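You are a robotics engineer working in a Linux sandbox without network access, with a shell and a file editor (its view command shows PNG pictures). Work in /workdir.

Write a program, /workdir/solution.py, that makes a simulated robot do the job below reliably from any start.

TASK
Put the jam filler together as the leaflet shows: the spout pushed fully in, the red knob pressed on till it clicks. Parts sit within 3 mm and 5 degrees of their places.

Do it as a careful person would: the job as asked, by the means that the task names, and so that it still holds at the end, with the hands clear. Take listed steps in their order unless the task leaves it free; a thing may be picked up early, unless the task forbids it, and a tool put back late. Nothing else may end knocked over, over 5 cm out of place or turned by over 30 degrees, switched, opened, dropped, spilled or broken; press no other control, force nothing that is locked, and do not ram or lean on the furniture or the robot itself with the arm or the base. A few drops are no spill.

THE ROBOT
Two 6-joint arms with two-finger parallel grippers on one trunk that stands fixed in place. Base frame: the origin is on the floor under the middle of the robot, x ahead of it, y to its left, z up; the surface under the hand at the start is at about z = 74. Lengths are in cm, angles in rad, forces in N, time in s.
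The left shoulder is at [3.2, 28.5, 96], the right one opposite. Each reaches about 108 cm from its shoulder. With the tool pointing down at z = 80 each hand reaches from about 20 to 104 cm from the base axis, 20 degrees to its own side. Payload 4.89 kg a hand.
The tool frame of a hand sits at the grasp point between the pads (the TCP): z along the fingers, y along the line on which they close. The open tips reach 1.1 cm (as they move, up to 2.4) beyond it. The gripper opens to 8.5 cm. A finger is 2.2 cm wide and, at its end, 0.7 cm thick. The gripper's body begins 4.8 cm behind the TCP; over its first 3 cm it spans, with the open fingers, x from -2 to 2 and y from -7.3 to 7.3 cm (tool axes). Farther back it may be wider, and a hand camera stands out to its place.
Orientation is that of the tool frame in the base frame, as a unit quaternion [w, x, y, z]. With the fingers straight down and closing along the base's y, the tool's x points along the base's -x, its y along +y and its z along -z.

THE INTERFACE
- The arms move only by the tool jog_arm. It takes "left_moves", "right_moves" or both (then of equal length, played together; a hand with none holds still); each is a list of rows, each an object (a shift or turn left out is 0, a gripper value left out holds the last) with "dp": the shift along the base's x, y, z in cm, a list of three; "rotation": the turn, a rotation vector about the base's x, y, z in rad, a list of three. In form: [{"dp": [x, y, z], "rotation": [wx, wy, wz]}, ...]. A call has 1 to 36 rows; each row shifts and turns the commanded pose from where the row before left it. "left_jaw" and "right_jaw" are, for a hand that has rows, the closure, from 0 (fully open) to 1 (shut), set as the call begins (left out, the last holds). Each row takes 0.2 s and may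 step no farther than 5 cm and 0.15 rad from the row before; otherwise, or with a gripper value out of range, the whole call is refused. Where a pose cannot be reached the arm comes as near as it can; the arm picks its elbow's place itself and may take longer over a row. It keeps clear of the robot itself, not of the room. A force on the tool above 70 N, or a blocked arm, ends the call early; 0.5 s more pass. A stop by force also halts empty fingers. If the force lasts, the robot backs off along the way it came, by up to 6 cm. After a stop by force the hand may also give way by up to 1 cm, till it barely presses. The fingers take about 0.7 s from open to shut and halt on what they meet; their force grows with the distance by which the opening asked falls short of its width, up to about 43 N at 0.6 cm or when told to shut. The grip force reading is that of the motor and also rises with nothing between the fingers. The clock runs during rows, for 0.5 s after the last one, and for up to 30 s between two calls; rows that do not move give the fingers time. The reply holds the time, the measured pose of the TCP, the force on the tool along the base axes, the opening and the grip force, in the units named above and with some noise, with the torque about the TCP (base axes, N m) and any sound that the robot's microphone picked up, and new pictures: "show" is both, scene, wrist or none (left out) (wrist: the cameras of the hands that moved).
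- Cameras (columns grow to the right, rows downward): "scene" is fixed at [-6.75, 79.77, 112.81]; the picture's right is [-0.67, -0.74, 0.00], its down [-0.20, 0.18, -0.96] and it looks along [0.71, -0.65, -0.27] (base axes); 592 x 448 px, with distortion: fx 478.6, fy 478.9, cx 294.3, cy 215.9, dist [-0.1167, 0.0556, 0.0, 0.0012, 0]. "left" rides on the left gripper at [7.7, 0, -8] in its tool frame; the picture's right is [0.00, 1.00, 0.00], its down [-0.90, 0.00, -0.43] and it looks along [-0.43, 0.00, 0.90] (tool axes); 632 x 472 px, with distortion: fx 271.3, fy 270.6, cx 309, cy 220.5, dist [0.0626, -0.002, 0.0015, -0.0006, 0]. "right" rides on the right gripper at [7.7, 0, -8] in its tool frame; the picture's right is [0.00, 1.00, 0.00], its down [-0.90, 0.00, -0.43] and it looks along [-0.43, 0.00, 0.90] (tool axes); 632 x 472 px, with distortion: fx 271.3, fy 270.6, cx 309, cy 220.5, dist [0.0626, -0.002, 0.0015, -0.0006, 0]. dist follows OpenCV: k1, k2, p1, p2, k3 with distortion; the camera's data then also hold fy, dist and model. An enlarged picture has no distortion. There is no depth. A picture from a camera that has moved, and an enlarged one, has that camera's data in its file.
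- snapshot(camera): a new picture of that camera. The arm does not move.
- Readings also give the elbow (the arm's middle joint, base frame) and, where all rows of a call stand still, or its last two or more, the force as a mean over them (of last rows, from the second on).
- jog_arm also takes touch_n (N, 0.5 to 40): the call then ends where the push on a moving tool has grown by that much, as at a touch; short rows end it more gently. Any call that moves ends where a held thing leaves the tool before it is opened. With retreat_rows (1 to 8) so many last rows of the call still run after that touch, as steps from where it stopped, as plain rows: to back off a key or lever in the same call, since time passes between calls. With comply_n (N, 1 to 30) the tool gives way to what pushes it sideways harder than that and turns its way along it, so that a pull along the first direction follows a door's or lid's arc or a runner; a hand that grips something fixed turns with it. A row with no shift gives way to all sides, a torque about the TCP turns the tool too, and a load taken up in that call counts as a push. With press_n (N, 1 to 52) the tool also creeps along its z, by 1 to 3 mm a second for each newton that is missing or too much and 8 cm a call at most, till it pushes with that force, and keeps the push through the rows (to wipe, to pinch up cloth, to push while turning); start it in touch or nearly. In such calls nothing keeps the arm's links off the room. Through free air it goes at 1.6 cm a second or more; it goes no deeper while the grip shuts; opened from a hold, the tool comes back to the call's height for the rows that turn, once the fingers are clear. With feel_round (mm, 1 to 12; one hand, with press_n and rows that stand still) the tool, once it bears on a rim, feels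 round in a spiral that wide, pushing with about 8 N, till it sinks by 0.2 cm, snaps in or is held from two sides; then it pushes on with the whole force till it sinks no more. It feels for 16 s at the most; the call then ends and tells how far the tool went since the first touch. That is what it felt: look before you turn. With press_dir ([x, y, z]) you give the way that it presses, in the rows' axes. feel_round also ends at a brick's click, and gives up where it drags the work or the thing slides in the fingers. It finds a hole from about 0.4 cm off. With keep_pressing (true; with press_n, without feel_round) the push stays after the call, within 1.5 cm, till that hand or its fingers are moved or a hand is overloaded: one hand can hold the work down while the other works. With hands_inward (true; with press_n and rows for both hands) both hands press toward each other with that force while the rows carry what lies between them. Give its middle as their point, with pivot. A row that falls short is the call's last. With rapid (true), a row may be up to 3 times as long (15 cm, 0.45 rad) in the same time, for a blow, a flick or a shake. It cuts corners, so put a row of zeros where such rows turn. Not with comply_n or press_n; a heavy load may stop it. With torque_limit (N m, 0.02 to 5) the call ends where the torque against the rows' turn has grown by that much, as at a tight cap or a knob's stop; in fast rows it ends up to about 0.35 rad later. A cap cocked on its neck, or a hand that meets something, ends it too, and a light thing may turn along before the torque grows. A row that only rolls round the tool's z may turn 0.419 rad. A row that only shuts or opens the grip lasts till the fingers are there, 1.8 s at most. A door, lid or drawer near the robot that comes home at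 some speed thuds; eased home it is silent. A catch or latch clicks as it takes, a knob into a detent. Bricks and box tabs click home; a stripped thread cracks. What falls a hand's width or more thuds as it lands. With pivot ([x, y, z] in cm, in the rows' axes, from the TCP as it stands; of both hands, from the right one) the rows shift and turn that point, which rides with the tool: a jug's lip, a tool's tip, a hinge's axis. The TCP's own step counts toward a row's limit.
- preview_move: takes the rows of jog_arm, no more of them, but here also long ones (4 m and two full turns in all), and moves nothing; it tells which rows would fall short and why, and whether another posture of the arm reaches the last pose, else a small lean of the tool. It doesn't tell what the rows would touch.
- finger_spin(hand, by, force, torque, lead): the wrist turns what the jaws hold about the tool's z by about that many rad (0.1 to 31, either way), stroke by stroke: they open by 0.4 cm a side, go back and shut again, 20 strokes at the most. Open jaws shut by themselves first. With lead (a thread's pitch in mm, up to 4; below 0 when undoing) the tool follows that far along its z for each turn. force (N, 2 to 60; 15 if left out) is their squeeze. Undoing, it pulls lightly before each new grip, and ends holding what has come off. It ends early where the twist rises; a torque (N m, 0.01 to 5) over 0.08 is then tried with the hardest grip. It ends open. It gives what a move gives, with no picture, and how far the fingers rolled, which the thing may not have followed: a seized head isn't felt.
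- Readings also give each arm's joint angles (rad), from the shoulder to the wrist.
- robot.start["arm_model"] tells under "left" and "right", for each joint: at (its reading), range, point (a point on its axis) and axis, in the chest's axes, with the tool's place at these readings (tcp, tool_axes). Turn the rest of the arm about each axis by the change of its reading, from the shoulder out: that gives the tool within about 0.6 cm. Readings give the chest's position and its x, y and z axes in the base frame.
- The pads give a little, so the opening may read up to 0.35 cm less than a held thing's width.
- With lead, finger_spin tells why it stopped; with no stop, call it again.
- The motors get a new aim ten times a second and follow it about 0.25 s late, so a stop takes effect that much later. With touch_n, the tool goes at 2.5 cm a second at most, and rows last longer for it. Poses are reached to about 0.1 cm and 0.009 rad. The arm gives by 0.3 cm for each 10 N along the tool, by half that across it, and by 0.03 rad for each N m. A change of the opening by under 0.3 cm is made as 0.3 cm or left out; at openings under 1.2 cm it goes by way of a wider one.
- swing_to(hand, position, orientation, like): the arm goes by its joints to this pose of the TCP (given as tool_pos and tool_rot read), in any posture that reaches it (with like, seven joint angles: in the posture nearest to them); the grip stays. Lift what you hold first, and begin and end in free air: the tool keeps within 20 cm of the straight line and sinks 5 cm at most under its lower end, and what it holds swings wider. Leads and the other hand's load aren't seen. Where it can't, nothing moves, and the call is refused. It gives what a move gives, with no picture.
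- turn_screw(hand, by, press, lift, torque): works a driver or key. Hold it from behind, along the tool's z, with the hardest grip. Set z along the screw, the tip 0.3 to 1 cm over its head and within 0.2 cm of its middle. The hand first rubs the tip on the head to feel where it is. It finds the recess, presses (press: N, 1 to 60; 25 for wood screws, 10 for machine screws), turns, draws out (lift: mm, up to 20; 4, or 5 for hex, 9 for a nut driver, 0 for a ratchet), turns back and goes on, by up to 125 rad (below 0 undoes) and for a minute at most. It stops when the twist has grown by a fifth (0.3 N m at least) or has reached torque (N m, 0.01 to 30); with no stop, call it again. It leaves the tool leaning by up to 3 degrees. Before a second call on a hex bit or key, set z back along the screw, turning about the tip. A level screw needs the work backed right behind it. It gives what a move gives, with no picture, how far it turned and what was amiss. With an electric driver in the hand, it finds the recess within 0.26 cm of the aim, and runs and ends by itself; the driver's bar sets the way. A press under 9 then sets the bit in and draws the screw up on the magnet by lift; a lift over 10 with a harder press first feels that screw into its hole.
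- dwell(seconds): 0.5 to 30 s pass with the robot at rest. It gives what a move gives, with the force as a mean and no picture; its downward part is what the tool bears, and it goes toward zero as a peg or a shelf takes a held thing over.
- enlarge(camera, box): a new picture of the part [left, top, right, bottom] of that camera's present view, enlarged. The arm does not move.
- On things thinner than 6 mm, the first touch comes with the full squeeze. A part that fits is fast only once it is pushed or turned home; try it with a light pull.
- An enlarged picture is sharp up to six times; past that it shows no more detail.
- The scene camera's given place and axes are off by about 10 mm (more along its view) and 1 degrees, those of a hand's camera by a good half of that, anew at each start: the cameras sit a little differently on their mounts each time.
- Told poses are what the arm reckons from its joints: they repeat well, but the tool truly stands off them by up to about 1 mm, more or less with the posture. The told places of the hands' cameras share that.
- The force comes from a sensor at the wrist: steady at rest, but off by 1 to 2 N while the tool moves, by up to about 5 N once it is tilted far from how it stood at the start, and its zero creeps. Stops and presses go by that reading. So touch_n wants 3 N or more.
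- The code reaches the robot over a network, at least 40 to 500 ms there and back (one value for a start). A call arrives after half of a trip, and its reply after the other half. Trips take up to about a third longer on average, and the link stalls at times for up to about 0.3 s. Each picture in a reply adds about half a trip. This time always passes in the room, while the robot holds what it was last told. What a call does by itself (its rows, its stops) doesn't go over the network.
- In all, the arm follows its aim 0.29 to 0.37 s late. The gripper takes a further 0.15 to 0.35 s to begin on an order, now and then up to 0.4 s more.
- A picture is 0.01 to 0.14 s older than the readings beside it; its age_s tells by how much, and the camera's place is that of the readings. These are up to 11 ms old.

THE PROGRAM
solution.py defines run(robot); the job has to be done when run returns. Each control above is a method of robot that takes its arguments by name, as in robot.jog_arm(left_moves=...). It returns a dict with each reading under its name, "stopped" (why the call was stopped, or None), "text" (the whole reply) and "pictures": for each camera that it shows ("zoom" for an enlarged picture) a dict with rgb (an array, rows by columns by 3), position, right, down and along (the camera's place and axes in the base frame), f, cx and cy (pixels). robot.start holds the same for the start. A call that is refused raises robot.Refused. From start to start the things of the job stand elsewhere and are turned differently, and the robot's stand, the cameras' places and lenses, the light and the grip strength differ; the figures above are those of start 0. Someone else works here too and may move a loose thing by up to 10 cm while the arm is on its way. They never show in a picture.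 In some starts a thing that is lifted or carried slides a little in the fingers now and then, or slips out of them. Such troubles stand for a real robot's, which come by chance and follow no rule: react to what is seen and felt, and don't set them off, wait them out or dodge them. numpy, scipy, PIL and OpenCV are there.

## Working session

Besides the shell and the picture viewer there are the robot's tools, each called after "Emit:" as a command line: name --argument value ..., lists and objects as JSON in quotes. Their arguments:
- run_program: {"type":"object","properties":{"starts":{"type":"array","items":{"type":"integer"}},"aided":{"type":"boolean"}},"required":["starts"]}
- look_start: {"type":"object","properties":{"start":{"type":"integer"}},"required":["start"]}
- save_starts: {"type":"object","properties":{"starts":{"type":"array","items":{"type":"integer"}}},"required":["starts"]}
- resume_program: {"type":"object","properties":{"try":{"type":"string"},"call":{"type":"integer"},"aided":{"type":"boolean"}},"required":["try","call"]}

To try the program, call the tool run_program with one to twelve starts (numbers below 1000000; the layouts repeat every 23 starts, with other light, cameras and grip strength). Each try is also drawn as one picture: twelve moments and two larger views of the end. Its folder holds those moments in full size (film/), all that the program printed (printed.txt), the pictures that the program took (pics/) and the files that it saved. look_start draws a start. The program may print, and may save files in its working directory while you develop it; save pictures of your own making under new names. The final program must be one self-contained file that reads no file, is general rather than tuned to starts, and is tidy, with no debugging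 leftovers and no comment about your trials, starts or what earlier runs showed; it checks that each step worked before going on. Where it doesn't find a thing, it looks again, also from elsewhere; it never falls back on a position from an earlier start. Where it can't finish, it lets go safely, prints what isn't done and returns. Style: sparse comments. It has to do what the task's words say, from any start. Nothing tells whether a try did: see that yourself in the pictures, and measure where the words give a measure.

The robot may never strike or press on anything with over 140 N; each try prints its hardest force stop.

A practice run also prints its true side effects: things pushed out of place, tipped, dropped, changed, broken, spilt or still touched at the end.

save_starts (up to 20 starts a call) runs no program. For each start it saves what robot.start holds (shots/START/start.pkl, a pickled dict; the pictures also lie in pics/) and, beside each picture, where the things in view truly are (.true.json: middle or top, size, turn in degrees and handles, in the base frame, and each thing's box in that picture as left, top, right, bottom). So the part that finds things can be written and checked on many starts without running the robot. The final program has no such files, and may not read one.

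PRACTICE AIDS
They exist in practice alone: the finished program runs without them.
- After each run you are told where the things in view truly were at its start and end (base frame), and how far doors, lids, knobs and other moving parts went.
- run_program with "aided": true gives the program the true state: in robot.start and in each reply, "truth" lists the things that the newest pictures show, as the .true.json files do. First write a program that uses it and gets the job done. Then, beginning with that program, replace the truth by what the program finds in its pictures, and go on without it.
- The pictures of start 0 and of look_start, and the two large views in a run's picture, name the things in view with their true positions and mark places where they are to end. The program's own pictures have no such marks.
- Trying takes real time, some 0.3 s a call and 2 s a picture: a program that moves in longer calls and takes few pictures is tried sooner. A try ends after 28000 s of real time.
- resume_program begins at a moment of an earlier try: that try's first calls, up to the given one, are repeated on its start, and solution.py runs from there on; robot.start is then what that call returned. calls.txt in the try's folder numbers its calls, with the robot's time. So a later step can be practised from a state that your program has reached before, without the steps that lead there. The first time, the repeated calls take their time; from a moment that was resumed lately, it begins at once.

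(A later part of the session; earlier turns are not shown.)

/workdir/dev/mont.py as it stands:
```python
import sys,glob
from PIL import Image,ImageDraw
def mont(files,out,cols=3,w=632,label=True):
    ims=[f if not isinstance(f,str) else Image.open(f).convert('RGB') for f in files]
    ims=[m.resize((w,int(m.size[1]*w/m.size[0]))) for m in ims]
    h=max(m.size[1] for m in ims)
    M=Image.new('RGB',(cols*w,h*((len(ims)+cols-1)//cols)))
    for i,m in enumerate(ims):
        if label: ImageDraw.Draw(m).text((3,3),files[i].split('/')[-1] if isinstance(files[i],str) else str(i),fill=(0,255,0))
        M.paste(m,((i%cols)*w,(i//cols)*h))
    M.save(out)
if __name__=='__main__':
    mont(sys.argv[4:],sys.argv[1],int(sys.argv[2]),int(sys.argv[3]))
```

Emit:
run_program --starts '[48,58,61,62,63,66,68,57,59,60,65]' --aided true

```text
start 48: the program ran to its end; ended at 72 s after 38 calls; force stops 0; side effects: none; picture: runs/018_start48/film.png
truly, at the start (base frame, cm): valve ball middle [74.0, 7.0, 77.0], turned -90.0 degrees; return spring middle [76.4, 11.1, 76.8], turned -73.0 degrees; plunger middle [89.0, 6.0, 81.5], turned -90.0 degrees; jam hopper middle [98.8, -27.5, 77.7], turned -115.0 degrees; hopper cover middle [72.6, -32.3, 76.3], turned -140.0 degrees; filling spout middle [72.5, -4.9, 77.2], turned 175.0 degrees; palm knob middle [85.8, 18.8, 76.7], turned -8.0 degrees; leaflet middle [78.7, 45.1, 87.3], turned -85.0 degrees; filler board middle [81.5, -6.0, 75.7], turned -90.0 degrees; filler pump middle [84.5, -6.0, 79.5], turned -90.0 degrees
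truly, at the end (base frame, cm): valve ball middle [74.0, 7.0, 77.0], turned -90.0 degrees; return spring middle [76.4, 11.1, 76.8], turned -73.0 degrees; plunger middle [89.0, 6.0, 81.5], turned -90.0 degrees; jam hopper middle [98.8, -27.5, 77.7], turned -115.0 degrees; hopper cover middle [72.6, -32.3, 76.3], turned -140.0 degrees; filling spout middle [72.5, -4.9, 77.2], turned 175.0 degrees; palm knob middle [85.8, 18.8, 76.7], turned -8.0 degrees; filler pump middle [84.5, -6.0, 79.5], turned -90.0 degrees; filler board middle [81.5, -6.0, 75.7], turned -90.0 degrees; steel tray middle [122.5, -14.5, 76.1], turned -91.0 degrees
score 0.22 0.74 err [-0.02, -0.05, 0.03, 0.0, 0.0, 0.03] t 56.3 98
grip 28.2 19.8

start 58: the program ran to its end; ended at 71 s after 38 calls; force stops 0; side effects: none; picture: runs/018_start58/film.png
truly, at the start (base frame, cm): valve ball middle [69.0, -3.0, 77.0], turned -90.0 degrees; return spring middle [84.8, 9.8, 76.8], turned 114.0 degrees; plunger middle [84.0, -4.0, 81.5], turned -90.0 degrees; jam hopper middle [95.4, -33.8, 77.7], turned 102.0 degrees; hopper cover middle [66.4, -40.4, 76.4], turned 10.0 degrees; filling spout middle [67.5, -14.9, 77.2], turned 177.0 degrees; palm knob middle [79.9, 14.5, 75.7], turned -109.0 degrees; leaflet middle [78.8, 36.8, 87.3], turned -86.0 degrees; filler pump middle [79.5, -16.0, 79.5], turned -90.0 degrees; filler board middle [76.5, -16.0, 75.7], turned -90.0 degrees
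truly, at the end (base frame, cm): valve ball middle [69.0, -3.0, 77.0], turned -90.0 degrees; return spring middle [84.8, 9.8, 76.8], turned 114.0 degrees; plunger middle [84.0, -4.0, 81.5], turned -90.0 degrees; jam hopper middle [95.4, -33.8, 77.7], turned 102.0 degrees; hopper cover middle [66.4, -40.4, 76.4], turned 10.0 degrees; filling spout middle [67.5, -14.9, 77.2], turned 177.0 degrees; palm knob middle [79.9, 14.5, 75.7], turned -109.0 degrees; filler pump middle [79.5, -16.0, 79.5], turned -90.0 degrees; filler board middle [76.5, -16.0, 75.7], turned -90.0 degrees; steel tray middle [117.5, -24.5, 76.1], turned -91.0 degrees
score 0.25 0.69 err [-0.01, -0.01, -0.05, 0.0, 0.0, -0.11] t 54.9 96
grip 20.3 18.8

start 61: the program ran to its end; ended at 68 s after 38 calls; force stops 0; side effects: none; picture: runs/018_start61/film.png
truly, at the start (base frame, cm): valve ball middle [69.0, -3.0, 77.0], turned -90.0 degrees; return spring middle [83.2, 13.4, 75.2], turned -10.0 degrees; plunger middle [84.0, -4.0, 81.5], turned -90.0 degrees; jam hopper middle [83.6, -49.6, 77.7], turned 23.0 degrees; hopper cover middle [65.3, -37.4, 76.6], turned 74.0 degrees; filling spout middle [67.5, -14.9, 77.2], turned 172.0 degrees; palm knob middle [62.0, -23.0, 75.5], turned 135.0 degrees; filler board middle [76.5, -16.0, 75.7], turned -90.0 degrees; filler pump middle [79.5, -16.0, 79.5], turned -90.0 degrees
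truly, at the end (base frame, cm): valve ball middle [69.0, -3.0, 77.0], turned -90.0 degrees; return spring middle [83.2, 13.4, 75.2], turned -10.0 degrees; plunger middle [84.0, -4.0, 81.5], turned -90.0 degrees; jam hopper middle [83.6, -49.6, 77.7], turned 23.0 degrees; hopper cover middle [65.3, -37.4, 76.6], turned 74.0 degrees; filling spout middle [67.5, -14.9, 77.2], turned 172.0 degrees; palm knob middle [62.0, -23.0, 75.5], turned 135.0 degrees; filler pump middle [79.5, -16.0, 79.5], turned -90.0 degrees; filler board middle [76.5, -16.0, 75.7], turned -90.0 degrees
score 0.22 0.49 err [-0.05, -0.06, -0.01, 0.0, 0.0, -0.03] t 54.6 89
grip 31.1 23.9

start 62: the program ran to its end; ended at 83 s after 38 calls; force stops 0; side effects: none; picture: runs/018_start62/film.png
truly, at the start (base frame, cm): valve ball middle [64.0, 2.0, 77.0], turned -90.0 degrees; return spring middle [70.4, 9.8, 76.8], turned 45.0 degrees; plunger middle [79.0, 1.0, 81.5], turned -90.0 degrees; jam hopper middle [80.4, -27.8, 79.2], turned -169.0 degrees; hopper cover middle [61.9, -39.0, 76.2], turned 27.0 degrees; filling spout middle [62.5, -9.9, 77.2], turned 174.0 degrees; palm knob middle [89.1, 3.1, 75.7], turned 20.0 degrees; leaflet middle [76.4, 39.4, 87.3], turned -91.0 degrees; filler pump middle [74.5, -11.0, 79.5], turned -90.0 degrees; filler board middle [71.5, -11.0, 75.7], turned -90.0 degrees
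truly, at the end (base frame, cm): valve ball middle [64.0, 2.0, 77.0], turned -90.0 degrees; return spring middle [70.4, 9.8, 76.8], turned 45.0 degrees; plunger middle [79.0, 1.0, 81.5], turned -90.0 degrees; jam hopper middle [80.4, -27.8, 79.2], turned -169.0 degrees; hopper cover middle [61.9, -39.0, 76.2], turned 27.0 degrees; filling spout middle [62.5, -9.9, 77.2], turned 174.0 degrees; palm knob middle [89.1, 3.1, 75.7], turned 20.0 degrees; filler pump middle [74.5, -11.0, 79.5], turned -90.0 degrees; filler board middle [71.5, -11.0, 75.7], turned -90.0 degrees
score 0.29 0.62 err [0.03, -0.04, 0.03, 0.0, 0.0, -0.04] t 68.4 100
grip 33.4 33.3

start 63: the program ran to its end; ended at 76 s after 38 calls; force stops 0; side effects: none; picture: runs/018_start63/film.png
truly, at the start (base frame, cm): valve ball middle [64.0, 7.0, 77.0], turned -90.0 degrees; return spring middle [69.8, 4.3, 76.8], turned 1.0 degrees; plunger middle [79.0, 6.0, 81.5], turned -90.0 degrees; jam hopper middle [89.6, -25.6, 77.7], turned 145.0 degrees; hopper cover middle [63.2, -28.7, 76.6], turned -23.0 degrees; filling spout middle [62.5, -4.9, 77.2], turned 177.0 degrees; palm knob middle [68.2, 24.0, 75.7], turned 166.0 degrees; leaflet middle [74.9, 46.6, 87.3], turned -92.0 degrees; filler pump middle [74.5, -6.0, 79.5], turned -90.0 degrees; filler board middle [71.5, -6.0, 75.7], turned -90.0 degrees
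truly, at the end (base frame, cm): valve ball middle [64.0, 7.0, 77.0], turned -90.0 degrees; return spring middle [69.8, 4.3, 76.8], turned 1.0 degrees; plunger middle [79.0, 6.0, 81.5], turned -90.0 degrees; jam hopper middle [89.6, -25.6, 77.7], turned 145.0 degrees; hopper cover middle [63.2, -28.7, 76.6], turned -23.0 degrees; filling spout middle [62.5, -4.9, 77.2], turned 177.0 degrees; palm knob middle [68.2, 24.0, 75.7], turned 166.0 degrees; filler pump middle [74.5, -6.0, 79.5], turned -90.0 degrees; filler board middle [71.5, -6.0, 75.7], turned -90.0 degrees; small piece of dough middle [108.1, 10.0, 74.9]; small ridged block middle [111.4, 2.6, 74.6], turned -115.0 degrees
score 0.33 0.8 err [0.0, 0.04, -0.04, 0.0, 0.0, -0.1] t 61.6 96
grip 36.4 36.7

start 66: the program ran to its end; ended at 73 s after 40 calls; force stops 0; side effects: none; picture: runs/018_start66/film.png
truly, at the start (base frame, cm): valve ball middle [74.0, 7.0, 77.0], turned -90.0 degrees; return spring middle [70.3, 12.4, 76.8], turned -52.0 degrees; plunger middle [89.0, 6.0, 81.5], turned -90.0 degrees; jam hopper middle [98.2, -23.1, 78.4], turned 71.0 degrees; hopper cover middle [75.7, -31.8, 76.6], turned -103.0 degrees; filling spout middle [72.5, -4.9, 77.2], turned 172.0 degrees; palm knob middle [87.1, 17.8, 76.7], turned -161.0 degrees; filler board middle [81.5, -6.0, 75.7], turned -90.0 degrees; filler pump middle [84.5, -6.0, 79.5], turned -90.0 degrees
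truly, at the end (base frame, cm): valve ball middle [74.0, 7.0, 77.0], turned -90.0 degrees; return spring middle [70.3, 12.4, 76.8], turned -52.0 degrees; plunger middle [89.0, 6.0, 81.5], turned -90.0 degrees; jam hopper middle [98.2, -23.1, 78.4], turned 71.0 degrees; hopper cover middle [75.7, -31.8, 76.6], turned -103.0 degrees; filling spout middle [72.5, -4.9, 77.2], turned 172.0 degrees; palm knob middle [87.1, 17.8, 76.7], turned -161.0 degrees; filler pump middle [84.5, -6.0, 79.5], turned -90.0 degrees; filler board middle [81.5, -6.0, 75.7], turned -90.0 degrees; steel tray middle [122.6, -14.5, 76.1], turned -91.0 degrees
score 0.26 0.5 err [0.01, 0.06, -0.04, 0.0, 0.0, 0.03] t 59.7 93
grip 21.0 20.6

start 68: the program ran to its end; ended at 84 s after 38 calls; force stops 0; side effects: none; picture: runs/018_start68/film.png
truly, at the start (base frame, cm): valve ball middle [74.0, 7.0, 77.0], turned -90.0 degrees; return spring middle [79.2, 12.8, 76.8], turned -7.0 degrees; plunger middle [89.0, 6.0, 81.5], turned -90.0 degrees; jam hopper middle [98.4, -24.0, 78.4], turned 19.0 degrees; hopper cover middle [71.9, -28.3, 76.6], turned -19.0 degrees; filling spout middle [72.5, -4.9, 77.2], turned 171.0 degrees; palm knob middle [82.7, 17.4, 76.7], turned 8.0 degrees; filler board middle [81.5, -6.0, 75.7], turned -90.0 degrees; filler pump middle [84.5, -6.0, 79.5], turned -90.0 degrees
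truly, at the end (base frame, cm): valve ball middle [74.0, 7.0, 77.0], turned -90.0 degrees; return spring middle [79.2, 12.8, 76.8], turned -7.0 degrees; plunger middle [89.0, 6.0, 81.5], turned -90.0 degrees; jam hopper middle [98.4, -24.0, 78.4], turned 19.0 degrees; hopper cover middle [71.9, -28.3, 76.6], turned -19.0 degrees; filling spout middle [72.5, -4.9, 77.2], turned 171.0 degrees; palm knob middle [82.7, 17.4, 76.7], turned 8.0 degrees; filler pump middle [84.5, -6.0, 79.5], turned -90.0 degrees; filler board middle [81.5, -6.0, 75.7], turned -90.0 degrees; steel tray middle [122.6, -14.5, 76.1], turned -91.0 degrees
score 0.22 0.59 err [0.03, -0.02, 0.01, 0.0, 0.0, 0.02] t 68.8 102
grip 22.0 24.3

start 57: the program ran to its end; ended at 74 s after 38 calls; force stops 0; side effects: none; picture: runs/018_start57/film.png
truly, at the start (base frame, cm): valve ball middle [64.0, -3.0, 77.0], turned -90.0 degrees; return spring middle [74.7, -1.3, 76.8], turned -100.0 degrees; plunger middle [79.0, -4.0, 81.5], turned -90.0 degrees; jam hopper middle [80.8, -39.3, 79.2], turned 27.0 degrees; hopper cover middle [64.7, -42.8, 76.4], turned -119.0 degrees; filling spout middle [62.6, -14.9, 77.2], turned 180.0 degrees; palm knob middle [79.7, 2.0, 76.7], turned 10.0 degrees; leaflet middle [71.7, 34.6, 87.3], turned -88.0 degrees; filler pump middle [74.5, -16.0, 79.5], turned -90.0 degrees; filler board middle [71.5, -16.0, 75.7], turned -90.0 degrees
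truly, at the end (base frame, cm): valve ball middle [64.0, -3.0, 77.0], turned -90.0 degrees; return spring middle [74.7, -1.3, 76.8], turned -100.0 degrees; plunger middle [79.0, -4.0, 81.5], turned -90.0 degrees; jam hopper middle [80.8, -39.3, 79.2], turned 27.0 degrees; hopper cover middle [64.7, -42.8, 76.4], turned -119.0 degrees; filling spout middle [62.6, -14.9, 77.2], turned 180.0 degrees; palm knob middle [79.7, 2.0, 76.7], turned 10.0 degrees; filler pump middle [74.5, -16.0, 79.5], turned -90.0 degrees; filler board middle [71.5, -16.0, 75.7], turned -90.0 degrees
score 0.23 0.64 err [-0.02, 0.04, -0.03, 0.0, 0.0, -0.05] t 60.1 91
grip 15.7 21.8

start 59: the program ran to its end; ended at 73 s after 38 calls; force stops 0; side effects: none; picture: runs/018_start59/film.png
truly, at the start (base frame, cm): valve ball middle [69.0, -3.0, 77.0], turned -90.0 degrees; return spring middle [79.2, -0.5, 76.8], turned -106.0 degrees; plunger middle [84.0, -4.0, 81.5], turned -90.0 degrees; jam hopper middle [87.3, -33.1, 79.2], turned -141.0 degrees; hopper cover middle [67.0, -42.6, 76.2], turned -47.0 degrees; filling spout middle [67.5, -14.9, 77.2], turned 175.0 degrees; palm knob middle [86.5, 9.8, 76.7], turned -164.0 degrees; leaflet middle [75.6, 36.6, 87.3], turned -90.0 degrees; filler pump middle [79.5, -16.0, 79.5], turned -90.0 degrees; filler board middle [76.5, -16.0, 75.7], turned -90.0 degrees
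truly, at the end (base frame, cm): valve ball middle [69.0, -3.0, 77.0], turned -90.0 degrees; return spring middle [79.2, -0.5, 76.8], turned -106.0 degrees; plunger middle [84.0, -4.0, 81.5], turned -90.0 degrees; jam hopper middle [87.3, -33.1, 79.2], turned -141.0 degrees; hopper cover middle [67.0, -42.6, 76.2], turned -47.0 degrees; filling spout middle [67.5, -14.9, 77.2], turned 175.0 degrees; palm knob middle [86.5, 9.8, 76.7], turned -164.0 degrees; filler pump middle [79.5, -16.0, 79.5], turned -90.0 degrees; filler board middle [76.5, -16.0, 75.7], turned -90.0 degrees
score 0.25 0.59 err [0.06, 0.1, -0.14, 0.0, 0.0, -0.13] t 58.6 94
grip 22.4 22.4

start 60: the program ran to its end; ended at 68 s after 38 calls; force stops 0; side effects: none; picture: runs/018_start60/film.png
truly, at the start (base frame, cm): valve ball middle [69.0, 2.0, 77.0], turned -90.0 degrees; return spring middle [90.5, 8.1, 75.6], turned -7.0 degrees; plunger middle [84.0, 1.0, 81.5], turned -90.0 degrees; jam hopper middle [88.9, -28.7, 79.2], turned -45.0 degrees; hopper cover middle [69.1, -31.3, 76.6], turned -177.0 degrees; filling spout middle [67.5, -9.9, 77.2], turned 171.0 degrees; palm knob middle [82.8, 10.9, 76.7], turned 25.0 degrees; filler pump middle [79.5, -11.0, 79.5], turned -90.0 degrees; filler board middle [76.5, -11.0, 75.7], turned -90.0 degrees; leaflet middle [79.6, 39.4, 87.3], turned -96.0 degrees
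truly, at the end (base frame, cm): valve ball middle [69.0, 2.0, 77.0], turned -90.0 degrees; return spring middle [90.5, 8.1, 75.6], turned -7.0 degrees; plunger middle [84.0, 1.0, 81.5], turned -90.0 degrees; jam hopper middle [88.9, -28.7, 79.2], turned -45.0 degrees; hopper cover middle [69.1, -31.3, 76.6], turned -177.0 degrees; filling spout middle [67.5, -9.9, 77.2], turned 171.0 degrees; palm knob middle [82.8, 10.9, 76.7], turned 25.0 degrees; filler pump middle [79.5, -11.0, 79.5], turned -90.0 degrees; filler board middle [76.5, -11.0, 75.7], turned -90.0 degrees
score 0.31 0.73 err [-0.03, 0.08, -0.01, 0.0, 0.0, 0.07] t 54.1 83
grip 26.4 24.9

start 65: the program ran to its end; ended at 71 s after 38 calls; force stops 0; side effects: none; picture: runs/018_start65/film.png
truly, at the start (base frame, cm): valve ball middle [69.0, 7.0, 77.0], turned -90.0 degrees; return spring middle [65.2, -12.6, 76.8], turned -16.0 degrees; plunger middle [84.0, 6.0, 81.5], turned -90.0 degrees; jam hopper middle [86.0, -29.3, 79.2], turned 50.0 degrees; hopper cover middle [68.0, -28.8, 76.6], turned -83.0 degrees; filling spout middle [67.5, -4.9, 77.2], turned 169.0 degrees; palm knob middle [73.6, 14.0, 76.7], turned -113.0 degrees; leaflet middle [74.1, 45.6, 87.3], turned -84.0 degrees; filler pump middle [79.5, -6.0, 79.5], turned -90.0 degrees; filler board middle [76.5, -6.0, 75.7], turned -90.0 degrees
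truly, at the end (base frame, cm): valve ball middle [69.0, 7.0, 77.0], turned -90.0 degrees; return spring middle [65.2, -12.6, 76.8], turned -16.0 degrees; plunger middle [84.0, 6.0, 81.5], turned -90.0 degrees; jam hopper middle [86.0, -29.3, 79.2], turned 50.0 degrees; hopper cover middle [68.0, -28.8, 76.6], turned -83.0 degrees; filling spout middle [67.5, -4.9, 77.2], turned 169.0 degrees; palm knob middle [73.6, 14.0, 76.7], turned -113.0 degrees; filler pump middle [79.5, -6.0, 79.5], turned -90.0 degrees; filler board middle [76.5, -6.0, 75.7], turned -90.0 degrees
score 0.26 0.79 err [-0.04, -0.01, -0.06, 0.0, 0.0, -0.06] t 54.7 97
grip 30.6 29.3
```

```bash
cd /workdir
python3 - <<'E'
import pickle,glob,sys
sys.path.insert(0,'dev')
from mont import mont
from PIL import Image
ims=[]
for d in ['017_start6','018_start58','018_start61','018_start62','018_start66']:
    log=pickle.load(open(f'runs/{d}/log.pkl','rb'))[0]
    ims+=[Image.fromarray(p['rgb']) for p in log if p['tag']=='survey']
mont(ims,'/tmp/a.png',4,470)
E
```

```text
(no output)
```

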